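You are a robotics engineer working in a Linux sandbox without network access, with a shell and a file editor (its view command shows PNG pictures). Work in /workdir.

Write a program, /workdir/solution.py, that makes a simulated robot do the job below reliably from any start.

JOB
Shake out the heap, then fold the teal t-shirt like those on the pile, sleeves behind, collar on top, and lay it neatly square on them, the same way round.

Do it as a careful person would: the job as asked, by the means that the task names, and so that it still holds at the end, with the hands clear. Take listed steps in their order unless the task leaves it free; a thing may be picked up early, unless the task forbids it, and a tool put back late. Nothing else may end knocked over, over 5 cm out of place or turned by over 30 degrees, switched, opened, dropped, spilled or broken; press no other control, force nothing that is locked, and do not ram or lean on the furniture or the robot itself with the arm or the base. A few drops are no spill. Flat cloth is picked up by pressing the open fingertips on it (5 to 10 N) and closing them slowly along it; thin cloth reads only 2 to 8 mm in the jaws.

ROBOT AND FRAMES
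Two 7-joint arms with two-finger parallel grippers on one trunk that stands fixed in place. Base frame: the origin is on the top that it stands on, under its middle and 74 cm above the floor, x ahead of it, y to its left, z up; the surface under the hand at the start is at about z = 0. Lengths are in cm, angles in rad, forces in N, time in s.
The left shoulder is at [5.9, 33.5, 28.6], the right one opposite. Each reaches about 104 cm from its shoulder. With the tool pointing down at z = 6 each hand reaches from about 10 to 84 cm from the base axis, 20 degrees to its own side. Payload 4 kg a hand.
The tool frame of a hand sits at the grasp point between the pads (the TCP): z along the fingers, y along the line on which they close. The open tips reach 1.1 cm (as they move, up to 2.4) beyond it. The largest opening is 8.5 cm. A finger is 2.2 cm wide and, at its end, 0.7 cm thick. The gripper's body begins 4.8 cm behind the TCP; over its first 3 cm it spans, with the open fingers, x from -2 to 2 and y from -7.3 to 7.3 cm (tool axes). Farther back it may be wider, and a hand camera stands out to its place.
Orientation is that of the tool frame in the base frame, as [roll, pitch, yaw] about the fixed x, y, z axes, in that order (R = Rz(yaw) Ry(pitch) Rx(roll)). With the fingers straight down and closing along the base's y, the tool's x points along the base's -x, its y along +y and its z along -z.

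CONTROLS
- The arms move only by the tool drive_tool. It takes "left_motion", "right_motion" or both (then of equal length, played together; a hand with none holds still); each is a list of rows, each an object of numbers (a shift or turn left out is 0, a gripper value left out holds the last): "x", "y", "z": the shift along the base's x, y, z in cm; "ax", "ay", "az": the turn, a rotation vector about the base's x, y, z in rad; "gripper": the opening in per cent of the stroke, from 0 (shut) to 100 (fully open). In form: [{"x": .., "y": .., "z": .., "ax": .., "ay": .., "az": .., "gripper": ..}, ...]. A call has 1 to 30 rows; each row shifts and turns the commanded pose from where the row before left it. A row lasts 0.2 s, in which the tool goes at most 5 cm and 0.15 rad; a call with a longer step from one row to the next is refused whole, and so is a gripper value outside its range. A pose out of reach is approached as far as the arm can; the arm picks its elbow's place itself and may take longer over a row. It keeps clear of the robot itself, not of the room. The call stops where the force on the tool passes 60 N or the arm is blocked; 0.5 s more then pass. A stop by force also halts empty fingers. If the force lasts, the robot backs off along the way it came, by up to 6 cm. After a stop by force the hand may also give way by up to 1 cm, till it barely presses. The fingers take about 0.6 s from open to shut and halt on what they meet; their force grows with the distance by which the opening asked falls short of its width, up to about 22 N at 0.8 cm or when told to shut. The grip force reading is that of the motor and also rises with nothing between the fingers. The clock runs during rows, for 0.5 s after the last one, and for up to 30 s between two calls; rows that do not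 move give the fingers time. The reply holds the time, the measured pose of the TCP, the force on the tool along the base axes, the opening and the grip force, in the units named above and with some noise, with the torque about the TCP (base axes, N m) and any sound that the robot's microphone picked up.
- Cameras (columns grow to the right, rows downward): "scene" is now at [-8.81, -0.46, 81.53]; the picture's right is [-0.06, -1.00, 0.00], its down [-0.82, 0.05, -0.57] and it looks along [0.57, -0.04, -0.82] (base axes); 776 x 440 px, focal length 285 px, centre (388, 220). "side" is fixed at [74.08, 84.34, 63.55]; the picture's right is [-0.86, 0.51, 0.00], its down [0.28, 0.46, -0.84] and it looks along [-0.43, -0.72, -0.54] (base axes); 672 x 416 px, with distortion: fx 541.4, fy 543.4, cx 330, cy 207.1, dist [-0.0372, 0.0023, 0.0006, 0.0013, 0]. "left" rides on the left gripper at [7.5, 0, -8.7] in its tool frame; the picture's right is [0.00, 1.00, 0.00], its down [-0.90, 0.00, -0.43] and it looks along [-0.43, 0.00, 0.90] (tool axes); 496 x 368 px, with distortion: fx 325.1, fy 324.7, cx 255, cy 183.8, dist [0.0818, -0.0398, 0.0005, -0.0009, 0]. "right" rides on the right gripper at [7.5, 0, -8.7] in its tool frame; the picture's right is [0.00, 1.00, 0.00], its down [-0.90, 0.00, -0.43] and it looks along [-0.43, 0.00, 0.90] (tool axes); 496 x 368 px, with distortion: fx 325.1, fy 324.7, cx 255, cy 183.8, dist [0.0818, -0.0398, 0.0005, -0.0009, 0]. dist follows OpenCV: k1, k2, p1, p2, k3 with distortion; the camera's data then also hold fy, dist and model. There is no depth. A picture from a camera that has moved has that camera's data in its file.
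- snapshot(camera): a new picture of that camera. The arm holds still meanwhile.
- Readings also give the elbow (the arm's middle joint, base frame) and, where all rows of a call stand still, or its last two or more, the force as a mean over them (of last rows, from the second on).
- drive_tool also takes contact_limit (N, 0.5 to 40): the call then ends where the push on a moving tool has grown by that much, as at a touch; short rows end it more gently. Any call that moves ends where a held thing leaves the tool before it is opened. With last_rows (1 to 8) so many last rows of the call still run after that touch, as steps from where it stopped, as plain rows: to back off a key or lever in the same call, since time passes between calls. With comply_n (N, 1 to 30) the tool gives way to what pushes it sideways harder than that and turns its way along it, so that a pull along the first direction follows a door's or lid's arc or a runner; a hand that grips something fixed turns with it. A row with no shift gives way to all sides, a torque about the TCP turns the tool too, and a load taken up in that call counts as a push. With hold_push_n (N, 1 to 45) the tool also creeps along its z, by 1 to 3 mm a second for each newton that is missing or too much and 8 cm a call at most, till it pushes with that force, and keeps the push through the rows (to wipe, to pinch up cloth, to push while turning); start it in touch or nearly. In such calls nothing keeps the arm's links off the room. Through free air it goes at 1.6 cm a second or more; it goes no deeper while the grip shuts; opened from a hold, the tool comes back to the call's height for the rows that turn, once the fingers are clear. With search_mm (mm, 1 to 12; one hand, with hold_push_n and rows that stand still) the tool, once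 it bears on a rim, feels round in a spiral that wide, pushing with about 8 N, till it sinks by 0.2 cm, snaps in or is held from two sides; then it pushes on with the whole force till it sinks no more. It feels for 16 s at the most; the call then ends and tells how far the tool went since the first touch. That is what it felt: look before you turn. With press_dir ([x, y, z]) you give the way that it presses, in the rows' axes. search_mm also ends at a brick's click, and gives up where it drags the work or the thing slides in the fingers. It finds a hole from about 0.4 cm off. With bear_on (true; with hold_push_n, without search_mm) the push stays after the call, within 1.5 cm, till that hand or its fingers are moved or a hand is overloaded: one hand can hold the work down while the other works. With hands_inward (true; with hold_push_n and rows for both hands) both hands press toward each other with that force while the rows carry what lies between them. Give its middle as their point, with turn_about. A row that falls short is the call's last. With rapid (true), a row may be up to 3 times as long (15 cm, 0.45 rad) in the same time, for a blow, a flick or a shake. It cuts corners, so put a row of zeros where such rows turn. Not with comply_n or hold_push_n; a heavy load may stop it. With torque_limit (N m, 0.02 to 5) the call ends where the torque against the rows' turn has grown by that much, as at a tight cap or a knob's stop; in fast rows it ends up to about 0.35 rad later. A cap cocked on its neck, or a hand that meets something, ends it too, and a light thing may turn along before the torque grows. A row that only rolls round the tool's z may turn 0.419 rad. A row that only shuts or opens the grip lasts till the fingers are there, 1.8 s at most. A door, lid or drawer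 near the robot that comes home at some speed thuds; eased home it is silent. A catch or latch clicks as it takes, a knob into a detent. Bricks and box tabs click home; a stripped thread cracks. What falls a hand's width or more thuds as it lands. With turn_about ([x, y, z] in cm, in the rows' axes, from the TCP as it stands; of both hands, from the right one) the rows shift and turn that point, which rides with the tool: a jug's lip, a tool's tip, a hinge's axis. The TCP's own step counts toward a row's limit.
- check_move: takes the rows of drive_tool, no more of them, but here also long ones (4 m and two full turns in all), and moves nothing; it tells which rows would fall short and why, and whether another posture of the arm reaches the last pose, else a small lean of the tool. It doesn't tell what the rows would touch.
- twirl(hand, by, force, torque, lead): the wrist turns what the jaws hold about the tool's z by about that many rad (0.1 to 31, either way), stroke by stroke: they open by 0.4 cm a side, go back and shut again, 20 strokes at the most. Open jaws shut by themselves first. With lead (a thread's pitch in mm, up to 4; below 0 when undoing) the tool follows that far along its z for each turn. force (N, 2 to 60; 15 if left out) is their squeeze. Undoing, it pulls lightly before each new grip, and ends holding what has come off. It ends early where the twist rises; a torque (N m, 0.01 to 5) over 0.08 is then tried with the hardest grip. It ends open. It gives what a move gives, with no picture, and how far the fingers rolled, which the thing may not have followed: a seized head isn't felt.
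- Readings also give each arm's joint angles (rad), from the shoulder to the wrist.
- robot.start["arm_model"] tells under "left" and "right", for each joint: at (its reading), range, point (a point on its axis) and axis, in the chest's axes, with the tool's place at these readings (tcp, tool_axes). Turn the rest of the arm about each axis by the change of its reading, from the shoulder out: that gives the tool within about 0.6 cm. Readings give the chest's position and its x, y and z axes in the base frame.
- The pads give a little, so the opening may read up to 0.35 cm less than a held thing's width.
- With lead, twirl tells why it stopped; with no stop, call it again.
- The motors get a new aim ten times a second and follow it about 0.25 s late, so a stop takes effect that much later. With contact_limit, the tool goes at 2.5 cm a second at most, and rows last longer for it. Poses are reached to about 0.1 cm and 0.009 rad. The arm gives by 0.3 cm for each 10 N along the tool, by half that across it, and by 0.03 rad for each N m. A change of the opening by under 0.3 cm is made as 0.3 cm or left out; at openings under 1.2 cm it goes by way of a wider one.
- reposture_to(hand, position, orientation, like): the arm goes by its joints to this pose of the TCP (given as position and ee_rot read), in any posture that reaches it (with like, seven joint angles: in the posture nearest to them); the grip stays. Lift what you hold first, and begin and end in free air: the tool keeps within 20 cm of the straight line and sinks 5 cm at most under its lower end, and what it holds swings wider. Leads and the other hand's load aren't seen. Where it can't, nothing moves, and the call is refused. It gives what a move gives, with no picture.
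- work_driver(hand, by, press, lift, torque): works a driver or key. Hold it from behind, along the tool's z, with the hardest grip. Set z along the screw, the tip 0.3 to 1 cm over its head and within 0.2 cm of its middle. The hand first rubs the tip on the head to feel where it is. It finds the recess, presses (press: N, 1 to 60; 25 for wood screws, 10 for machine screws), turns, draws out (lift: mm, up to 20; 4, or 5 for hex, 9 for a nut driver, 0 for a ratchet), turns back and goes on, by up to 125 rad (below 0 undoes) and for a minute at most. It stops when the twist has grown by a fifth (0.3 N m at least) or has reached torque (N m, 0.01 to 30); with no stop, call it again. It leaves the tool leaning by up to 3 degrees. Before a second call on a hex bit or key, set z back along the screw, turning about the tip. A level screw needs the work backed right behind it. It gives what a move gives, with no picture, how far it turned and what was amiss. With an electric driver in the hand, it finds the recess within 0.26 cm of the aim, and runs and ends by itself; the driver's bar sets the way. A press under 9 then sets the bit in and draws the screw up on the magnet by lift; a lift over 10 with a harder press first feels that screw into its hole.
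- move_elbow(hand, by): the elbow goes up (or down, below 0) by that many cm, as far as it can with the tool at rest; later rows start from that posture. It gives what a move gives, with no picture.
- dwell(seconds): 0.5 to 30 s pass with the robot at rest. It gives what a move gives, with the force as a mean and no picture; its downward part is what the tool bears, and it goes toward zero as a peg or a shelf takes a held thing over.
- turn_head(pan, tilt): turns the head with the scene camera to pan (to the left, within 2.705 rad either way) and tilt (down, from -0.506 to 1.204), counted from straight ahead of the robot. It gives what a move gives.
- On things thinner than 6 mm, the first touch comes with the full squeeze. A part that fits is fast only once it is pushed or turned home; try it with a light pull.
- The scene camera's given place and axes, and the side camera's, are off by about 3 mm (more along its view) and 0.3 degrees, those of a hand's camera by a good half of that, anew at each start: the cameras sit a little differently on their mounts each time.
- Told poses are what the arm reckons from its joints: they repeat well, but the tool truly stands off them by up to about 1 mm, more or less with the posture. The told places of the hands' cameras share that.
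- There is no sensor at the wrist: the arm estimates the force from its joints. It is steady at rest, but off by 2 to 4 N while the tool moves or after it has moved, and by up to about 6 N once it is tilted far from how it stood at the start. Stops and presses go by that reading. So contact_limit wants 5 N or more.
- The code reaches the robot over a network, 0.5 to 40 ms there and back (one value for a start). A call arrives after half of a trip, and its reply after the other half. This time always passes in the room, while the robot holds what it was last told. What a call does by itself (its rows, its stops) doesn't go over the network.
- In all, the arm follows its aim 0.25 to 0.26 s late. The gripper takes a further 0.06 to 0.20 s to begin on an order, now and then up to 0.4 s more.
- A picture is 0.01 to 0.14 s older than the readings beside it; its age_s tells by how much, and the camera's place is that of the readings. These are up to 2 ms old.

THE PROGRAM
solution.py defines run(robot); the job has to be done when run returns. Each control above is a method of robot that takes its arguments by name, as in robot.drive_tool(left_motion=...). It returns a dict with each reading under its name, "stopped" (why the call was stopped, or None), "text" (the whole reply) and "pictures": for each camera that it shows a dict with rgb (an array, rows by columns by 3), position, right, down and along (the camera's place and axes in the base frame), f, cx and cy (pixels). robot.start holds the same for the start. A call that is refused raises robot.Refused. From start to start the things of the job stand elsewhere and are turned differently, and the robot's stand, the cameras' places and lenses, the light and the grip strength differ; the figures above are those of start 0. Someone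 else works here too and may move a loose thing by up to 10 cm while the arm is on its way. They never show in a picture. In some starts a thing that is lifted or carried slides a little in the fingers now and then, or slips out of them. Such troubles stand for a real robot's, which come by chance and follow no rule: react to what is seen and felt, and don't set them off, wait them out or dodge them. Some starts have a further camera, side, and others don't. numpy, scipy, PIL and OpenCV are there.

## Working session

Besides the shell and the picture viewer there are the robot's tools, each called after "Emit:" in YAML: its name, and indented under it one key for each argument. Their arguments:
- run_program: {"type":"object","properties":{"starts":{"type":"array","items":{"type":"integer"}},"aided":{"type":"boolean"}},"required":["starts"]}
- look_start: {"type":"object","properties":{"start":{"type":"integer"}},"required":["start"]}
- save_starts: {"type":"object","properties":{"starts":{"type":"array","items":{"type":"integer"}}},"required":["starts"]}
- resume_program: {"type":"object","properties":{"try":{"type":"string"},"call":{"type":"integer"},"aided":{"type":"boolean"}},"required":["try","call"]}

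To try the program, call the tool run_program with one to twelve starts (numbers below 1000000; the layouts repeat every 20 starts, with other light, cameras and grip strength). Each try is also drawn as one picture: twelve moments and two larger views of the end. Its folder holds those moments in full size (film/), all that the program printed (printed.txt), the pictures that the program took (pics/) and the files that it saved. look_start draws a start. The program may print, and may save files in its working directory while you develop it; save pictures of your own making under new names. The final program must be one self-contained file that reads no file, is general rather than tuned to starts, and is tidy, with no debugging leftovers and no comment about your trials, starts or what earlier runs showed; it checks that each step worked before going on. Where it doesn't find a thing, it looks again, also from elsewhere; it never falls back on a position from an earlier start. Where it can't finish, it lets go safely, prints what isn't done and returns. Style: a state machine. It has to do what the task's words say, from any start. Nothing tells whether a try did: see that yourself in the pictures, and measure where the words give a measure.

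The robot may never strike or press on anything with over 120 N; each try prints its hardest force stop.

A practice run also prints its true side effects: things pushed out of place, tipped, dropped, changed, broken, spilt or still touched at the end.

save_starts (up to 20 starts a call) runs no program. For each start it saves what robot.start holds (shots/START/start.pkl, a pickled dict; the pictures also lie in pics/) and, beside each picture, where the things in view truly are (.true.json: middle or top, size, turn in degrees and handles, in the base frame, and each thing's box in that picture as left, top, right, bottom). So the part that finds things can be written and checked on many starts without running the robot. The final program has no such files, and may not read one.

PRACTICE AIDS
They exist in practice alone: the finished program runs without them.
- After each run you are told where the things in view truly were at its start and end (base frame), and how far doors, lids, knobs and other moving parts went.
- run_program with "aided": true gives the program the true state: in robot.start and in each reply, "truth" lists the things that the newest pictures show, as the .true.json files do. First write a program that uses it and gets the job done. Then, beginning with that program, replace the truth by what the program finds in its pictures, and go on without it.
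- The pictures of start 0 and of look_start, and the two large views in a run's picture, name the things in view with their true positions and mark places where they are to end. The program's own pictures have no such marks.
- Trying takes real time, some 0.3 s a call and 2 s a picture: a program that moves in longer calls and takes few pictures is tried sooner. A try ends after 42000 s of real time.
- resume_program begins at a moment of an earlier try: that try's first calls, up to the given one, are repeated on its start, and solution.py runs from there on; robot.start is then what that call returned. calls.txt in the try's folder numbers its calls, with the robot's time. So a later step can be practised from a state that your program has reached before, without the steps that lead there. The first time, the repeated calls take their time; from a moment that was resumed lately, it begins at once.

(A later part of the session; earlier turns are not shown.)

```bash
cd /workdir && cat src/d_arms.py src/e_plan.py
```

```text
# ---------------------------------------------------------------- moving

STEADY, BRISK, FAST, JERK = 3.2, 4.8, 9.0, 14.5      # cm a row
TRAVEL_HEIGHT = 16.0
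PRESS = 7.0
LEAST_HOLD = 0.08                                    # the jaws' opening that tells of cloth in them
PARKED = {"left": poses((42, 44), 28, 0.0), "right": poses((42, -44), 28, 0.0)}


class Setback(Exception):
    """A step has not worked; the job goes on from what is seen then."""


def leg(goals=None, speed=BRISK, rows=1, grip=None):
    """A straight stretch to the poses {hand: pose}; grip is an opening for the hands of the move."""
    return goals or {}, speed, rows, grip


def at(paths, index):
    return {hand: path[index] for hand, path in paths.items()}


def moved(goals, xy=(0.0, 0.0), z=0.0):
    return {hand: shifted(pose, xy, z) for hand, pose in goals.items()}


class Arms:
    """Both arms, with the poses that they were last told."""

    def __init__(self, robot):
        self.robot, self.reading, self.pose = robot, robot.start, {}
        for hand in HANDS:
            roll = self.reading[hand + "_joint angles"][6] * (-1 if hand == "left" else 1)
            place = np.array(self.reading[hand + "_position"])
            self.pose[hand] = poses(place[:2], place[2], azimuth(hand, place) + roll)
            self.pose[hand] = self.measured(hand)

    def measured(self, hand):
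        axes = Rotation.from_euler("xyz", self.reading[hand + "_ee_rot"]).as_matrix()
        tip = np.array(self.reading[hand + "_position"]) + TCP_TO_TIP * axes[:, 2]
        lean = lean_towards(axes[:2, 2], np.arctan2(length(axes[:2, 2]), -axes[2, 2]))
        upright = Rotation.from_rotvec(at_height(-lean, 0.0)).apply(axes[:, 0])
        told = self.pose[hand][3]
        return poses(tip[:2], tip[2], told + wrap(heading_of(upright) - told), lean)

    def opening(self, hand):
        return self.reading[hand + "_grip_width"]

    def drive(self, rows, **options):
        self.reading = self.robot.drive_tool(**{h + "_motion": r for h, r in rows.items()}, **options)
        return self.reading["stopped"]

    def steps(self, start, goal, count):
        """The shifts and turns of count equal steps."""
        way = np.linspace(start, goal, count + 1)
        axes = tool_axes(way)
        turns = Rotation.from_matrix(axes[1:] @ np.swapaxes(axes[:-1], 1, 2)).as_rotvec()
        return np.diff(way[:, :3] - TCP_TO_TIP * axes[..., 2], axis=0), turns

    def move(self, *legs, **options):
        """Runs legs. Raises Setback where the arms are stopped, save by a contact limit."""
        hands = [hand for hand in HANDS if any(hand in goals for goals, *_ in legs)]
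        rows, here = {hand: [] for hand in hands}, dict(self.pose)
        for goals, speed, count, grip in legs:
            there = {hand: np.array(goals.get(hand, here[hand])) for hand in hands}
            for pose in there.values():
                pose[2] = max(pose[2], 0.0)
            most_turn = 0.145 if speed <= BRISK else 0.3
            while True:
                steps = {hand: self.steps(here[hand], there[hand], count) for hand in hands}
                excess = max(max(length(shifts).max() / speed, length(turns).max() / most_turn)
                             for shifts, turns in steps.values())
                if excess <= 1:
                    break
                count = max(count + 1, int(count * excess))
            for hand, (shifts, turns) in steps.items():
                for step in np.round(np.c_[shifts, turns], 5):
                    row = dict(zip(("x", "y", "z", "ax", "ay", "az"), map(float, step)))
                    rows[hand].append(row if grip is None else dict(row, gripper=grip))
            here.update(there)
        if any(speed > BRISK for _, speed, *_ in legs):
            options["rapid"] = True
        total = len(rows[hands[0]])
        for first in range(0, total, 30):
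            stopped = self.drive({hand: r[first:first + 30] for hand, r in rows.items()}, **options)
            if stopped:
                break
        for hand in hands:
            self.pose[hand] = here[hand]
        astray = any(length((self.measured(hand) - here[hand])[:3]) > 2.5 for hand in hands)
        if stopped or astray:
            self.settle(hands)
            if "contact_limit" not in options:
                raise Setback(stopped or "an arm fell short of its goal")
        return stopped

    def settle(self, hands):
        """Takes the measured poses as the told ones."""
        for hand in hands:
            self.pose[hand] = self.measured(hand)

    def unwound(self, paths):
        """The paths with whole turns taken off their headings, so that the last joints can follow."""
        result = {}
        for hand, path in paths.items():
            roll = np.unwrap(path[:, 3] - np.unwrap(azimuth(hand, path)))
            turns = np.round((roll.max() + roll.min()) / (4 * np.pi))
            result[hand] = path - poses((0, 0), 0, 2 * np.pi * turns)
        return result

    def route(self, goals, height=TRAVEL_HEIGHT, grip=None):
        """Legs that take empty hands over everything on the table to their goals."""
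        def raised(pose):
            return shifted(pose, z=max(height - pose[2], 0.0))

        start = {hand: raised(self.pose[hand]) if hand in goals else self.pose[hand] for hand in HANDS}
        end = dict(start, **{hand: raised(pose) for hand, pose in goals.items()})
        routes = [[start, end]]
        for hand, other in (HANDS, HANDS[::-1]):
            routes.append([start, {hand: end[hand], other: start[other]}, end])
            routes.append([start, {hand: end[hand], other: PARKED[other]}, end])
        routes.append([start, PARKED, end])

        def margin(route):
            return ease({hand: np.concatenate([np.linspace(a[hand], b[hand], 8)
                                               for a, b in zip(route, route[1:])]) for hand in HANDS})

        best = max(routes, key=lambda route: min(margin(route), 1.0) - 0.01 * len(route))
        return [leg(stop, FAST, grip=grip if i else None) for i, stop in enumerate(best)]

    def travel(self, goals, grip=None):
        self.move(*self.route(goals, grip=grip), leg(goals, FAST))

    def pinch(self, goals, opening, hover=0.7):
        """Presses the open fingertips on the cloth at the goals and closes them slowly."""
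        above = moved(goals, z=hover)
        everyone = dict(PARKED, **moved(above, z=4.0))
        self.move(*self.route(everyone, grip=opening), leg(everyone, FAST), leg(above, 2.1))
        wait = [{"z": 0.0}] * (3 + int(hover / 0.4))
        shut = [{"x": 0.01 * (-1) ** i, "gripper": float(max(opening * (1 - i / 4), 0))} for i in range(1, 7)]
        stopped = self.drive({hand: wait + shut for hand in goals}, hold_push_n=PRESS, press_dir=[0, 0, -1])
        self.settle(goals)
        for hand in goals:
            self.pose[hand][2] -= 0.2
        if stopped:
            raise Setback(stopped)
        self.check_hold(goals)

    def check_hold(self, hands):
        for hand in hands:
            if self.opening(hand) < LEAST_HOLD:
                raise Setback(f"the {hand} hand holds no cloth")

    def picture(self, camera):
        self.reading = self.robot.snapshot(camera=camera)
        picture = dict(self.reading["pictures"][camera])
        spheres = [MAST[:6]]
        for hand in HANDS:
            body = arm_spheres(hand, self.measured(hand), np.array(self.reading[hand + "_elbow"]))
            spheres.append(body[:10] if hand == camera else body)
        picture["free"] = unblocked(picture, np.concatenate(spheres), camera in HANDS)
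        return picture

    def overhead(self, xy, height, shift=0.0):
        """A picture straight down on a place, with the place towards the top, clear of the fingers."""
        best = None
        for hand, other in (HANDS, HANDS[::-1]):
            heading = heading_of(xy - SHOULDER[hand][:2]) + np.linspace(-2.1, 2.1, 15)
            ways = direction(heading)
            options = poses(xy + shift * height * ways, height, heading, lean_towards(ways, CAMERA_TILT))
            options[:, :3] -= tool_axes(options) @ CAMERA_ON_HAND
            wrist = options[:, :2] - WRIST_TO_TIP * pointing(options[:, 4:])[:, :2]
            margin = np.minimum(ease({hand: options[:, None], other: PARKED[other][None, None]}),
                                0.5 * (length(wrist - SHOULDER[hand][:2]) - 16))
            margin = np.minimum(margin, 4.0) - 0.3 * np.abs(np.linspace(-2.1, 2.1, 15))
            if best is None or margin.max() > best[0]:
                best = margin.max(), hand, options[margin.argmax()]
        self.travel(dict(PARKED, **{best[1]: best[2]}), grip=100)
        return best[1], self.picture(best[1])


# ---------------------------------------------------------------- planning
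# Tracks are the ways (2, n, 6) of two pinched points, in pattern axes or in those of a lay.

TUNE = dict(side_opening=42, side_inset=0.6, side_lean=0.5, side_extra=0.0, sag=0.0, drag=5.0,
            half_opening=45, half_inset=0.8, half_lean=0.4, pack_opening=55, pack_inset=1.4, pile_lean=0.8,
            spread_opening=45, spread_inset=0.8, fold_half=10.0, hem_short=1.5, shake=1)
STROKE = 8.5
GRIP_SPACING = 7.8           # of the hands from the middle line, where they hold an end of the folded shirt
SPLAY = 0.15
HANG_DEPTH = 50.0            # of the shirt below the hands that hold one of its sides


def gathered(opening, inset):
    """How much of an edge a pinch takes between the jaws."""
    return inset + STROKE * opening / 200


def arc(start, end, floor, lean, heading, sides=0.0):
    """A track over a half circle from start to end; the fingers end up leaning back."""
    turn = np.linspace(0, np.pi, 7)
    way = unit(np.subtract(end, start))
    radius = length(np.subtract(end, start)) / 2
    xy = start + way * radius * (1 - np.cos(turn))[:, None]
    z = 0.85 * radius * np.sin(turn) + floor * np.minimum(turn / 1.0, 1.0)
    return poses(xy, z, heading, lean_towards(-way, lean * turn / np.pi) + sides)


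def side_fold_tracks(side, lean, hem=None, cuff=None):
    """Folds one side, with its sleeve, over onto the back."""
    hem = on_side(HEM, side) if hem is None else hem
    cuff = on_side(CUFF, side) if cuff is None else cuff
    opening, inset = TUNE["side_opening"], TUNE["side_inset"]
    tracks = []
    for corner, inward in ((hem, [-side * inset, 1.5]), (cuff, [-side * (inset + 1.2), -0.3])):
        start = corner + inward
        held = side * start[0] - STROKE * opening / 200
        end = [side * (2 * TUNE["fold_half"] - held - TUNE["side_extra"]), start[1]]
        tracks.append(arc(start, end, 1.3, lean, np.pi / 2))
    return np.array(tracks)


def half_fold_tracks(lean, hem=(0.0, 0.0), top=SHIRT_LENGTH, middle=0.0):
    """Folds the hem up to the shoulders."""
    opening, inset = TUNE["half_opening"], TUNE["half_inset"]
    end = top - TUNE["hem_short"] - gathered(opening, inset)
    return np.array([arc([middle + side * GRIP_SPACING, edge + inset], [side * GRIP_SPACING, end], 1.8, lean, 0.0,
                         lean_towards([-side, 0], SPLAY)) for side, edge in zip((1, -1), hem)])


def lifting_tracks(edges=(SHIRT_LENGTH - 0.6,) * 2, size=24.0, middle=0.0):
    """Lifts the folded shirt by its neck end till it hangs."""
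    share = np.array([0.0, 0.06, 0.3, 0.7, 0.9])
    rise = np.array([0.0, 0.25, 0.62, 0.93, 1.35])
    return np.array([poses(np.c_[np.full(5, middle + side * GRIP_SPACING), edge - TUNE["pack_inset"] - share * size],
                           rise * size, 0.0, lean_towards([-side, 0], SPLAY))
                     for side, edge in zip((1, -1), edges)])


def stacking_tracks(pile, lean, size=23.5, held=3.5):
    """Lays the hanging folded shirt on the pile, from its fold to its collar."""
    free = size - held
    turn = np.array([0.0, 0.0, 0.4, 0.8, 1.2, 1.48])
    along = -size / 2 - 1.5 + (free + 1.5) * np.sin(turn) / np.sin(turn[-1])
    z = pile.top + 1.5 + free * np.cos(turn) * np.array([1, 1, 0.95, 0.92, 0.92, 1])
    z[0] += 7.0
    collar = direction(pile.collar)
    return np.array([poses(pile.middle + along[:, None] * collar + side * GRIP_SPACING * left_of(collar), z,
                           pile.collar + np.pi / 2,
                           lean_towards(-collar, lean) + lean_towards(-side * left_of(collar), SPLAY))
                     for side in (1, -1)])


def side_grips(side):
    """The points of the pattern by which one side is held, and the direction from hem to cuff."""
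    hem, cuff = on_side(HEM - [2.0, -1.5], side), on_side(CUFF - [2.8, 0.3], side)
    return hem, cuff, unit(cuff - hem)


def lay_track(end, way, depth, heading, drag=3.0, lean=0.0):
    """Lays cloth that hangs depth below the hand along the way, so that the hand ends at end."""
    back = np.array([depth + drag, depth + drag, 0.5 * depth + 0.7 * drag, 5.0, 0.0])
    z = np.array([depth + 5.0, depth + 1.0, 0.5 * depth, 3.5, 1.0])
    return poses(end - back[:, None] * way, z, heading, lean_towards(-way, lean * np.array([0, 0, 0, 1, 1])))


def spreading_tracks(side):
    """Lays the shirt flat by one side."""
    hem, cuff, line = side_grips(side)
    way = -side * left_of(line)
    return np.array([lay_track(end, way, HANG_DEPTH, heading_of(line), TUNE["drag"]) for end in (hem, cuff)])


def dotted(polygon):
    """Points on and within a polygon."""
    rim = np.concatenate([np.linspace(a, b, int(length(b - a) / 4) + 1, endpoint=False)
                          for a, b in zip(polygon, np.roll(polygon, -1, 0))])
    centre = polygon.mean(0)
    return np.r_[rim, centre + 0.6 * (rim[::2] - centre), [centre]]


class Planner:
    """Chooses where on the free table the shirt is laid."""

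    def __init__(self, table, pile):
        free = table & ~filled(pile.footprint(1.5)) & (length(PLACES) > 7.5)
        distances = np.array([length(PLACES - SHOULDER[hand][:2]) for hand in HANDS])
        self.room = signed_distance(free & (distances.min(0) > 6.0) & (distances.min(0) < 71.0))
        self.lanes = self.roomy(np.array([[-9, 23.0], [9, 23], [9, -31], [-9, -31]]), 15, 6)
        self.sheets = self.roomy(np.array([[-28, 24.0], [28, 24], [17, -10], [-17, -10]]), 15, 8)
        self.first = max(HANDS, key=lambda hand: self.stacking(pile, hand)[0])
        self.flats, clearance = self.roomy(PATTERN, 10, 8)
        margins = [clearance + 1.0] + list(self.folding_margins(self.flats))
        self.flat_merit = self.merit(*margins)

    def roomy(self, polygon, step, keep):
        """For each turn, the few frames in which a polygon has the most room, and that room."""
        middles = PLACES[::8, ::8][self.room[::8, ::8] > -30].reshape(-1, 2)
        middles = middles[(middles[:, 0] > 8) & (np.abs(middles[:, 1]) < 45)]
        points, found = dotted(polygon) - MIDDLE, []
        for neck in np.radians(np.arange(0, 360, step)):
            room = sample(self.room, middles[:, None] + turned(points, neck - np.pi / 2))
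            clearance = room.min(1) + 0.02 * np.minimum(room, 8).mean(1)
            found += [(*middles[i], neck, clearance[i]) for i in np.argsort(-clearance)[:keep]]
        found = np.array(found)
        found = found[found[:, 3] > min(found[:, 3].max(), 2.0) - 5.0]
        return Frame(found[:, :2], found[:, 2]), found[:, 3]

    @staticmethod
    def merit(*margins):
        """Margins as one figure, in which the tightest counts most."""
        return -2 * np.log(np.sum(np.exp(-np.array(margins) / 2), axis=0))

    @staticmethod
    def stacking(pile, first, **shirt):
        options = [both_hands(stacking_tracks(pile, lean, **shirt), first)
                   for lean in TUNE["pile_lean"] + np.array([0.0, 0.2, -0.2, -0.4])]
        return max(options, key=lambda option: min(option[0], 1.0))

    def folding_margins(self, frames):
        for tracks in (side_fold_tracks(1, 0.0), side_fold_tracks(-1, 0.0), half_fold_tracks(0.0)):
            yield np.maximum(*(both_hands(frames.tracks(tracks[:, ::3]), hand)[0] for hand in HANDS))
        yield both_hands(frames.tracks(lifting_tracks()[:, ::2]), self.first)[0]

    def lane(self, hand):
        """The path on which one hand draws the hanging shirt out over the table."""
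        frames, clearance = self.lanes
        paths = frames.tracks(lay_track(MIDDLE, np.array([0.0, 1.0]), 54.0, 0.0))
        paths[..., 3] = azimuth(hand, paths)
        paths = reaching(hand, paths)
        other = HANDS[hand == "left"]
        margin = ease({hand: paths, other: PARKED[other][None, None]})
        across = 14 * np.abs(np.sin(frames.neck)) - 8
        return paths[self.merit(clearance, margin, across).argmax()]

    def two_hand_lay(self, frames, tracks, merit, first, now):
        """The best lay among frames for hands that are at the poses now, with the hand first on track 0."""
        hands = (first, HANDS[first == "left"])
        tracks = frames.tracks(tracks)
        line = heading_of(now[hands[1]][:2] - now[hands[0]][:2])
        turn = wrap(heading_of(tracks[:, 1, 0, :2] - tracks[:, 0, 0, :2]) - line)
        paths = {}
        for i, hand in enumerate(hands):
            tracks[:, i, :, 3] = (now[hand][3] + turn)[:, None]
            paths[hand] = reaching(hand, tracks[:, i])
        whole = {hand: np.concatenate([np.broadcast_to(now[hand], path[:, :1].shape), path], 1)
                 for hand, path in paths.items()}
        merit = self.merit(merit, ease(whole) + 1.0, 10 * (1.9 - np.abs(turn)))
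        best = merit.argmax()
        return merit[best], {hand: path[best] for hand, path in paths.items()}, best
```

```bash
cd /workdir && cat src/f_job.py dev.py mk.sh
```

```text
# ---------------------------------------------------------------- the job

HEAD = dict(pan=0.0, tilt=1.0)
MOST_STEPS, MOST_SECONDS = 70, 900.0
FULL_STRETCH = 47.0          # a shirt drawn out this far lies between two opposite corners
CORNER_WAYS = (unit([1.0, -1.0]), unit([1.0, 0.1]))      # in which the hem's and the cuff's corner point


class GiveUp(Exception):
    """The job cannot be finished."""


class Pile:
    """The folded shirts on their board, as measured from above."""

    def __init__(self, middle, collar, size, top, emblem):
        self.middle, self.collar, self.size, self.top, self.emblem = middle, collar, size, top, emblem

    def footprint(self, margin):
        corners = np.array([[1, 1], [1, -1], [-1, -1], [-1, 1]]) * (self.size / 2 + margin)
        return self.middle + turned(corners, self.collar)

    def body(self):
        return np.r_[at_height(self.footprint(1.0), 0.0), at_height(self.footprint(0.8), self.top)]


def emblem_near(view, place, radius):
    """The middle of the whole yellow emblem nearest to a place, or None."""
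    found = []
    for part in blobs(morph(view.yellow, cv2.MORPH_CLOSE, 0.25), 18):
        ring = morph(part, cv2.MORPH_DILATE, 1.5) & ~morph(part, cv2.MORPH_DILATE, 0.75)
        middle = PLACES[part].mean(0)
        if view.teal[ring].mean() > 0.6 and length(middle - place) < radius:
            found.append(middle)
    return min(found, key=lambda middle: length(middle - place), default=None)


def cloth_in(view, least_area=60):
    cloth = morph(view.teal, cv2.MORPH_OPEN, 0.25)
    cloth |= view.yellow & morph(cloth, cv2.MORPH_CLOSE, 2.5)
    return blobs(morph(cloth, cv2.MORPH_CLOSE, 0.5), least_area)


class Job:
    """A state machine: each state is a method that returns the next one."""

    def __init__(self, robot):
        self.robot, self.arms, self.matcher = robot, Arms(robot), Matcher()
        self.table = self.pile = self.planner = None
        self.shirt = self.view = self.frame = self.plan = None
        self.last_grip = None
        self.history = []

    def run(self):
        state = self.survey
        while state is not None:
            if len(self.history) >= MOST_STEPS or self.arms.reading["clock"] > MOST_SECONDS:
                raise GiveUp("too many attempts")
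            self.history.append(state.__name__)
            try:
                state = state()
            except (Setback, self.robot.Refused) as setback:
                print(f"{self.history[-1]}: {setback}")
                state = self.let_go

    # ---- looking

    def survey(self):
        """Finds the table and the pile, and plans the use of the table."""
        self.robot.turn_head(**HEAD)
        self.arms.travel(PARKED, grip=100)
        view = View([self.arms.picture("scene")], 0.0)
        self.table = find_table(view)
        if self.table is None:
            raise Setback("the table is not in view")
        wood = is_wood(view.colour) & view.seen & self.table & morph(view.teal, cv2.MORPH_DILATE, 4.0)
        parts = [part for part in cloth_in(view) if (part & self.table).any()]
        if not parts:
            raise Setback("no shirt is in view")
        part = max(parts, key=lambda part: area(wood & ~part & morph(part, cv2.MORPH_DILATE, 4.0)))
        self.pile = self.measure_pile(0.95 * PLACES[part].mean(0))
        self.planner = Planner(self.table, self.pile)
        return self.inspect

    def measure_pile(self, place):
        """Measures the pile from two places above it."""
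        pictures, sights = [], []
        for shift in (-0.3, 0.0):
            picture = self.arms.overhead(place, 48.0, shift - 0.06)[1]
            emblem = emblem_near(View([picture], 0.0), place, 25.0)
            if emblem is None:
                raise Setback("the pile is not where it seemed to be")
            pictures.append(picture)
            sights.append((emblem, (picture["position"][:2] - emblem) / picture["position"][2]))
        apart, closing = sights[0][0] - sights[1][0], sights[1][1] - sights[0][1]
        top = float(apart @ closing / (closing @ closing))
        emblem = sights[1][0] + top * sights[1][1]
        view = View(pictures[1:], top - 0.8)
        part = next((part for part in cloth_in(view, 300) if sample(part, emblem)), None)
        if part is None or not 1.0 < top < 15.0:
            raise Setback("the pile cannot be measured")
        middle, angle, size = rectangle(filled(hull(outline(morph(part, cv2.MORPH_OPEN, 2.0)))))
        quarter = max(range(4), key=lambda k: direction(angle + k * np.pi / 2) @ (middle - emblem))
        return Pile(middle, angle + quarter * np.pi / 2, size[::-1] if quarter % 2 else size, top, emblem)

    def see_shirt(self, pictures, height):
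        self.view = View([without(picture, self.pile.body()) for picture in pictures], height)
        near = morph(self.table, cv2.MORPH_DILATE, 2.0)
        parts = [part for part in cloth_in(self.view) if area(part & near) > 0.5 * area(part)]
        self.shirt = parts[0] if parts else None
        return self.shirt is not None

    def look_down(self, place, height, level):
        """Sees the shirt from straight above."""
        if not self.see_shirt([self.arms.overhead(place, height, -0.1)[1]], level):
            raise Setback("the shirt is not where it was left")

    def inspect(self):
        """Looks at the shirt on the table and chooses how to open it further."""
        self.arms.travel(PARKED, grip=100)
        if not self.see_shirt([self.arms.picture("scene")], 0.6):
            raise Setback("the shirt is not in view")
        shaken = "shake" in self.history
        if shaken and area(self.shirt) > 0.45 * cv2.contourArea(PATTERN.astype(np.float32)):
            flat = self.matcher.fit(self.shirt, self.view.seen, True)[0]
            if self.ready_to_fold(flat):
                self.frame = flat.frame
                return self.fold_sides
            fits = [flat] if flat.overlap > 0.86 else self.matcher.fit(self.shirt, self.view.seen, False)
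            self.plan = self.side_to_lift(fits)
            if self.plan:
                return self.spread
        if shaken and longest_way(self.shirt)[1] > FULL_STRETCH and self.history[-2] == "shake":
            return self.stretch
        return self.shake

    def corners(self, fit, side, radius):
        """The hem's and the cuff's corner of one side as the outline shows them, each or None."""
        rim = outline(self.shirt)
        return [corner_near(rim, *fit.locate(on_side(point, side), on_side(way, side)), radius)
                for point, way in zip((HEM, CUFF), CORNER_WAYS)]

    def ready_to_fold(self, flat):
        whole = all(corner is not None for side in (1, -1) for corner in self.corners(flat, side, 4.0))
        face_up = area(self.view.yellow & morph(self.shirt, cv2.MORPH_ERODE, 2.0)) > 5
        return (whole and flat.overlap > 0.9 and not face_up
                and min(self.planner.folding_margins(flat.frame)) > -2.0)

    def side_to_lift(self, fits):
        """The best way to pinch the hem's and the cuff's corner of one side, or None."""
        fit, options = fits[0], []
        if fit.overlap < 0.82:
            return None
        for side in (1, -1):
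            corners = self.corners(fit, side, 6.5)
            points = [on_side(point, side) for point in (HEM, CUFF)]
            if any(corner is None for corner in corners) or any(
                    fit.cover(point) > -2.5 and abs(fit.beyond_fold(point)) > 3.5 for point in points):
                continue
            line, grips, doubt = side_grips(side)[2], [], 0.0
            inward = side * left_of(line) * TUNE["spread_inset"]
            for point, corner, inset in zip(points, corners, (inward + 1.6 * line, inward * 2 - 0.8 * line)):
                place, (along, inset) = fit.locate(point, [line, inset])
                grips.append(poses(corner + inset, 0.0, heading_of(along)))
                doubt += length(place - corner)
            for margin, paths, first in self.ways_to_hang(grips, 34.0, HANG_DEPTH + 6):
                options.append((min(margin, 2.0) - 0.5 * doubt, margin, paths, first))
        options = [option for option in options if option[1] > -2.0]
        return max(options, key=lambda option: option[0])[2:] if options else None

    def ways_to_hang(self, grips, span, height):
        """Paths from two pinches to the shirt hanging across in front of the robot, for either hand first."""
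        show = np.array([44.0, 0.0])
        line = grips[1][:2] - grips[0][:2]
        span = min(span, length(line) + 6.0) if span > length(line) else span
        for first in HANDS:
            goal = np.pi / 2 * (-1 if first == "left" else 1)
            turn = wrap(goal - heading_of(line))
            share, tracks = np.array([0.0, 0.0, 0.5, 1.0]), []
            for sign, grip in zip((-1, 1), grips):
                middle = grips[0][:2] + line / 2
                halves = (length(line) + (span - 2.0 - length(line)) * share) / 2
                xy = (middle + (show - middle) * share[:, None]
                      + sign * halves[:, None] * direction(heading_of(line) + turn * share))
                twist = wrap(heading_of(line) - grip[3]) + turn
                tracks.append(poses(xy, [0.0, 6.0, 0.6 * height, height], grip[3] + twist * share))
            margin, paths = both_hands(np.array(tracks), first)
            yield min(margin, 10 * (2.0 - abs(turn))), self.arms.unwound(paths), first

    # ---- opening the shirt

    def shaking(self, goals, strokes, depth):
        down = moved(goals, z=-depth)
        return [leg(rows=1)] + [leg(down, JERK), leg(goals, JERK)] * strokes

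    def leave(self, goals, way, opening=45):
        """Legs that let go of laid cloth and draw the fingers off it along the way."""
        return [leg(goals, grip=opening), leg(moved(goals, 2.5 * way, 1.0), 1.5),
                leg(moved(goals, 5.0 * way, 8.0))]

    def shake(self):
        """Takes the shirt by one end, shakes it and draws it out over the table."""
        way, _ = longest_way(self.shirt)
        ends = [tip_of(self.shirt, way), tip_of(self.shirt, -way)]
        ends += [tip_of(self.shirt, direction(angle)) for angle in np.arange(0, 6.2, np.pi / 6)]
        middle, options = PLACES[self.shirt].mean(0), []
        for tip, outward in ends:
            for hand, other in (HANDS, HANDS[::-1]):
                for flip in (0.0, np.pi):
                    grip = poses(tip - 1.8 * outward, 0.0, heading_of(outward) + flip)
                    grip[3] = azimuth(hand, grip) + wrap(grip[3] - azimuth(hand, grip))
                    margin = min(ease({hand: grip[None], other: PARKED[other][None]}),
                                 sample(self.planner.room, grip[:2]) + 2.0)
                    if self.last_grip is None:
                        worth = length(tip - middle) - 0.8 * length(tip - SHOULDER[hand][:2] * [-1.5, 0]) * 0.3
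                    else:
                        worth = length(tip - self.last_grip)
                    options.append((worth + 5 * min(margin - 1.0, 0.0) + 0.05 * margin, hand, grip))
        _, hand, grip = max(options, key=lambda option: option[0])
        self.last_grip = grip[:2]
        self.arms.pinch({hand: grip}, 55, hover=1.6)
        path = self.planner.lane(hand)
        high = reaching(hand, poses(0.5 * (path[0, :2] + path[2, :2]), 66.0, path[1, 3]))
        self.arms.move(leg({hand: shifted(grip, z=18.0)}, FAST), leg({hand: high}, FAST),
                       *self.shaking({hand: high}, 2, 10.0), leg({hand: path[0]}, FAST))
        self.arms.check_hold([hand])
        self.arms.move(*[leg({hand: pose}, 7.0) for pose in path[1:]],
                       *self.leave({hand: path[-1]}, unit(path[-1, :2] - path[0, :2]), 70))
        self.last_grip = path[-1, :2]
        return self.inspect

    def hang(self, paths, slack, opening, hover):
        """Pinches the shirt with both hands, lifts it, pulls it just taut and shakes it."""
        self.arms.pinch(at(paths, 0), opening, hover)
        self.arms.move(*[leg(at(paths, i), FAST if i > 1 else BRISK) for i in (1, 2, 3)])
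        self.arms.check_hold(HANDS)
        self.pull_taut(slack)

    def pull_taut(self, slack):
        def apart(by):
            line = unit(self.arms.pose["left"][:2] - self.arms.pose["right"][:2])
            return {hand: shifted(self.arms.pose[hand], sign * by / 2 * line) for hand, sign in zip(HANDS, (1, -1))}

        self.arms.move(leg(apart(slack), 0.5), contact_limit=6.0)
        self.arms.check_hold(HANDS)
        eased = apart(-1.2)
        self.arms.move(leg(eased), *self.shaking(eased, TUNE["shake"], 7.0), leg(rows=1))
        self.arms.check_hold(HANDS)

    def span(self):
        return length(self.arms.pose["left"][:2] - self.arms.pose["right"][:2])

    def lay(self, paths, speed):
        way = unit(paths["left"][-1, :2] - paths["left"][0, :2])
        self.arms.move(leg(at(paths, 0)), leg(rows=2), *[leg(at(paths, i), speed) for i in (1, 2, 3)],
                       leg(at(paths, 4), STEADY))
        self.arms.check_hold(HANDS)
        self.arms.move(*self.leave(at(paths, 4), way))

    def stretch(self):
        """Lifts the drawn-out shirt by both ends and lays it down, which leaves it folded just once."""
        way, _ = longest_way(self.shirt)
        grips = []
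        for sign in (-1, 1):
            tip, outward = tip_of(self.shirt, sign * way)
            grips.append(poses(tip - 2.2 * outward, 0.0, heading_of(sign * outward)))
        chord = length(grips[1][:2] - grips[0][:2])
        margin, paths, first = max(self.ways_to_hang(grips, chord, 44.0), key=lambda option: option[0])
        if margin < -2.0:
            return self.shake
        self.hang(paths, max(57.0 - chord, 4.0), 50, 1.2)
        frames, clearance = self.planner.sheets
        tracks = np.array([lay_track(MIDDLE + [sign * self.span() / 2, 0], np.array([0.0, 1.0]), 33.0, 0.0, 7.0)
                           for sign in (-1, 1)])
        paths = max((self.planner.two_hand_lay(frames, tracks, clearance, hand, self.arms.pose) for hand in HANDS),
                    key=lambda option: option[0])[1]
        self.lay(paths, BRISK)
        self.last_grip = (paths["left"][-1, :2] + paths["right"][-1, :2]) / 2
        return self.inspect

    def spread(self):
        """Lifts the shirt by one side, so that it hangs open, and lays it flat, face down."""
        paths, first = self.plan
        self.hang(paths, 10.0, TUNE["spread_opening"], 0.8)
        hem, cuff = self.arms.pose[first], self.arms.pose[HANDS[first == "left"]]
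        line = unit(cuff[:2] - hem[:2])
        along, depth = np.meshgrid(np.arange(6, self.span(), 0.25), np.arange(8, 40, 0.25))
        colour, seen = resample(self.arms.picture("scene"), at_height(hem[:2] + along[..., None] * line, hem[2] - depth))
        near_side = left_of(line) * np.sign(-left_of(line) @ hem[:2])
        cloth = morph(is_teal(colour), cv2.MORPH_CLOSE, 3.0)
        front = near_side if area(is_yellow(colour) & seen & cloth) > 4.0 else -near_side
        side = 1 if front @ left_of(line) < 0 else -1
        tracks = spreading_tracks(side)
        tracks[1, :, :2] += side_grips(side)[2] * (self.span() - length(tracks[1, 0, :2] - tracks[0, 0, :2]))
        _, paths, _ = self.planner.two_hand_lay(self.planner.flats, tracks, self.planner.flat_merit, first, self.arms.pose)
        self.lay(paths, BRISK)
        self.last_grip = (paths["left"][-1, :2] + paths["right"][-1, :2]) / 2
        return self.inspect

    # ---- folding

    def fold(self, tracks_for, lean, opening):
        """Runs the easiest version of a fold and lets go."""
        options = [both_hands(self.frame.tracks(tracks_for(angle)), first)
                   for angle in (lean, lean / 2, 0.0) for first in HANDS]
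        margin, paths = max(options, key=lambda option: min(option[0], 0.5))
        paths = self.arms.unwound(paths)
        self.arms.pinch(at(paths, 0), opening)
        self.arms.move(*[leg(at(paths, i), STEADY) for i in range(1, 7)])
        self.arms.check_hold(HANDS)
        way = unit(paths["left"][-1, :2] - paths["left"][0, :2])
        self.arms.move(*self.leave(at(paths, -1), way, 38))

    def fold_sides(self):
        """Folds both sides with their sleeves onto the back."""
        self.look_down(self.frame.middle, 66.0, 0.4)
        flat = self.matcher.fit(self.shirt, self.view.seen, True)[0]
        self.frame = flat.frame
        corners = {side: self.corners(flat, side, 4.5) for side in (1, -1)}
        if any(corner is None for pair in corners.values() for corner in pair):
            raise Setback("a corner of the shirt is not flat")
        for side in (1, -1):
            if side == -1:
                self.look_down(self.frame.middle, 66.0, 0.4)
                seen = self.corners(flat, side, 5.0)
                corners[side] = [a if a is not None else b for a, b in zip(seen, corners[side])]
            hem, cuff = (self.frame.to_pattern(corner) for corner in corners[side])
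            self.fold(lambda lean: side_fold_tracks(side, lean, hem, cuff), TUNE["side_lean"], TUNE["side_opening"])
        return self.fold_half

    def edges(self):
        """The shirt's outline and its filling in pattern axes."""
        return self.frame.to_pattern(outline(self.shirt)), self.frame.to_pattern(PLACES[self.shirt])

    def fold_half(self):
        """Folds the hem up to the shoulders."""
        self.look_down(self.frame.middle, 56.0, 0.6)
        rim, points = self.edges()
        low = points[points[:, 1] < 10, 0]
        middle = np.mean(np.percentile(low, [2, 98]))
        hem = [np.min(rim[np.abs(rim[:, 0] - middle - side * GRIP_SPACING) < 1.0, 1], initial=9.0) for side in (1, -1)]
        top = np.percentile(rim[:, 1], 97)
        self.fold(lambda lean: half_fold_tracks(lean, hem, top, middle), TUNE["half_lean"], TUNE["half_opening"])
        return self.stack

    def stack(self):
        """Lifts the folded shirt by its neck end and lays it, turned over, on the pile."""
        self.pile = self.measure_pile(self.pile.middle)
        self.look_down(self.frame.to_table([0.0, 34.0]), 45.0, 1.0)
        rim, points = self.edges()
        low, high = np.percentile(points, [1, 99], axis=0)
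        middle, size = (low[0] + high[0]) / 2, high[1] - low[1] + 0.5
        edges = [np.max(rim[np.abs(rim[:, 0] - middle - side * GRIP_SPACING) < 1.0, 1], initial=30.0) for side in (1, -1)]
        first = self.planner.first
        held = gathered(TUNE["pack_opening"], TUNE["pack_inset"])
        lifting = self.frame.tracks(lifting_tracks(edges, size, middle))
        options = []
        for lean in TUNE["pile_lean"] + np.array([0.0, 0.2, -0.2, -0.4]):
            laying = stacking_tracks(self.pile, lean, size, held)
            turn = wrap(laying[0, 0, 3] - lifting[0, 0, 3])
            laying[..., 3] = lifting[0, 0, 3] + turn
            ends = lifting[:, -1], laying[:, 0]
            between = (ends[0] + ends[1]) / 2
            between[:, :2] = between[:, :2].mean(0) + turned(ends[0][:, :2] - ends[0][:, :2].mean(0), turn / 2)
            options.append(both_hands(np.concatenate([lifting, between[:, None], laying], 1), first))
        margin, paths = max(options, key=lambda option: min(option[0], 0.5))
        paths = self.arms.unwound(paths)
        self.arms.pinch(at(paths, 0), TUNE["pack_opening"], 1.3)
        self.arms.move(*[leg(at(paths, i), STEADY) for i in range(1, 5)])
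        self.arms.check_hold(HANDS)
        self.arms.move(*[leg(at(paths, i), STEADY) for i in (5, 6)], leg(rows=2))
        self.arms.check_hold(HANDS)
        self.arms.move(*[leg(at(paths, i), STEADY) for i in range(7, 12)])
        self.arms.check_hold(HANDS)
        self.arms.move(*self.leave(at(paths, -1), direction(self.pile.collar), 40))
        return self.check_stack

    def check_stack(self):
        self.arms.overhead(self.pile.middle, 48.0, -0.06)
        self.arms.travel(PARKED)
        return None

    # ---- after a setback

    def let_go(self):
        """Puts down whatever is still held and clears the hands."""
        self.arms.settle(HANDS)
        holding = [hand for hand in HANDS if LEAST_HOLD < self.arms.opening(hand) < 2.0]
        if holding and self.planner:
            hand = holding[0]
            other = HANDS[hand == "left"]
            if self.arms.pose[hand][2] > 8.0:
                self.arms.move(leg({other: self.arms.pose[other]}, grip=100))
                self.arms.travel({other: PARKED[other]})
                path = self.planner.lane(hand)
                self.arms.move(*[leg({hand: pose}, 7.0) for pose in path])
                self.last_grip = path[-1, :2]
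        self.arms.move(leg(moved(self.arms.pose, z=0.5), grip=60), leg(rows=1, grip=60),
                       leg(moved(self.arms.pose, z=6.0)))
        return self.inspect if self.planner else self.survey


def run(robot):
    job = Job(robot)
    try:
        job.run()
    except GiveUp as reason:
        print(f"The shirt is not folded and on the pile: {reason}.")


# ================= DEV =================
import time as _t, pickle as _pk, traceback as _tb
_LOG=open('log.txt','w'); _T0=_t.time(); _TRUTH={}
def L(*a): print(*a,file=_LOG,flush=True)
def R1(x): return np.round(np.asarray(x,float),1).tolist()
class Proxy:
    def __init__(s,r): s.r=r; s.start=r.start; s.Refused=r.Refused; s.n=0
    def __getattr__(s,name):
        def call(**k):
            a=getattr(s.r,name)(**k); s.n+=1
            for t in a.get('truth',[]) or []:
                if t.get('name')=='teal t-shirt': _TRUTH.update(t)
            if name=='snapshot':
                p=a['pictures'][k['camera']]; _pk.dump(dict(a,pictures={k['camera']:p},T=dict(_TRUTH)),open(f"snap_{s.n:03d}_{k['camera']}.pkl",'wb'))
                L(f"  {s.n} snap {k['camera']}", *( [_TRUTH['own_corners'],'neck',_TRUTH['neck'],'open',_TRUTH['lies_open'],'top',_TRUTH['top_z']] if _TRUTH else []))
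            elif 'clock' in a:
                rows=len(k.get('left_motion') or k.get('right_motion') or [])
                L(f"  {s.n} {_t.time()-_T0:.0f}s clk {a['clock']:.1f} {name[:5]} {rows} {[x[:6] for x in k if 'motion' not in x]}",*[f"{h[0]}{R1(a[h+'_position'])} w{a[h+'_grip_width']} F{R1(a[h+'_force'])} q3={a[h+'_joint angles'][2]:.1f} q7={a[h+'_joint angles'][6]:.1f}" for h in HANDS],a['stopped'] or '')
                extra=[l for l in a.get('text','').split('\n') if l and not l.startswith(('clock','left_','right_','chest','head','left joints','right joints'))]
                if extra and not a['stopped']: L('      TEXT',extra)
            return a
        return call
def _wrap(cls,name,before=None,after=None):
    f=getattr(cls,name)
    def g(s,*a,**k):
        if before: before(s,*a)
        r=f(s,*a,**k)
        if after: after(s,r,*a)
        return r
    g.__name__=name; setattr(cls,name,g)
_N=[0]
def _save(job,tag):
    _N[0]+=1
    _pk.dump(dict(colour=(job.view.colour-1).astype(np.uint8),seen=job.view.seen,shirt=job.shirt,T=dict(_TRUTH),hist=list(job.history),call=job.robot.n),open(f'view_{_N[0]:02d}_{tag}.pkl','wb'))
for _n in ('survey','inspect','shake','stretch','spread','fold_sides','fold_half','stack','check_stack','let_go'):
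    _wrap(Job,_n,before=lambda s,n=_n:L('STATE',n))
_wrap(Job,'see_shirt',after=lambda s,r,*a:(_save(s,s.history[-1]),L('  shirt area',round(area(s.shirt)),'long',R1(longest_way(s.shirt)[1])) if r else None))
_wrap(Job,'measure_pile',after=lambda s,p,*a:L('  pile',R1(p.middle),'collar',R1(np.degrees(wrap(p.collar))),R1(p.size),'top',R1(p.top),'emblem',R1(turned(p.emblem-p.middle,-p.collar))))
def _kp(f): return np.array([f.locate(on_side(p,s),[0,1])[0] for p in (HEM,CUFF) for s in (1,-1)])
def _err(f):
    if not _TRUTH: return 0
    T=np.array(_TRUTH['own_corners'])[:,:2]; K=_kp(f)
    return min(length(K-T).max(),length(K[[1,0,3,2]]-T).max(),length(K[[1,0,2,3]]-T).max(),length(K[[0,1,3,2]]-T).max())
_wrap(Matcher,'fit',after=lambda s,r,*a:L('  fits',[f'c{f.cost:.2f} o{f.overlap:.2f} e{_err(f):.0f}' for f in r[:4]],R1(r[0].frame.middle),R1(np.degrees(wrap(r[0].frame.neck)))))
_wrap(Planner,'two_hand_lay',after=lambda s,r,*a:L('  lay merit',R1(r[0]),R1(a[0].middle[r[2]]),R1(np.degrees(a[0].neck[r[2]]))))
_unw=Arms.unwound
def _unwound(s,paths):
    L('  ease',R1(ease(paths))); return _unw(s,paths)
Arms.unwound=_unwound
_pic=Arms.picture
_move=Arms.move
def _mv(s,*legs,**k):
    r=_move(s,*legs,**k)
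    if FILM and any(LEAST_HOLD<s.opening(h)<2 for h in HANDS) and 'contact_limit' not in k:
        for c in ('side','scene'):
            if c in s.robot.start['pictures']: s.robot.r.snapshot(camera=c); s.robot.n+=1
    return r
Arms.move=_mv
FILM=True
_stl=Job.side_to_lift
def _side_to_lift(s,fits):
    if HELP and _TRUTH and _err(fits[0])>9:
        good=[f for f in fits if _err(f)<9]
        L('  HELP: best fit is wrong;',len(good),'good ones')
        if not good: return None
        fits=good
    return _stl(s,fits)
Job.side_to_lift=_side_to_lift
HELP=True
VARIANTS=[{}]
MOST_SECONDS=230
def print(*a,**k):
    import builtins
    builtins.print(*a,**dict(k,file=_LOG,flush=True))
def run(robot):
    v=VARIANTS[int(sum(abs(x)*100 for x in robot.start['left_position'])+0.5)%len(VARIANTS)]; TUNE.update(v); L('VARIANT',v)
    job=Job(Proxy(robot))
    try: job.run()
    except GiveUp as e: L('GIVEUP',e)
    except Exception: L(_tb.format_exc())
    L('END',' '.join(job.history))
#!/bin/sh
# ./mk.sh [dev file]  -> solution.py
cat src/*.py $1 > solution.py
```

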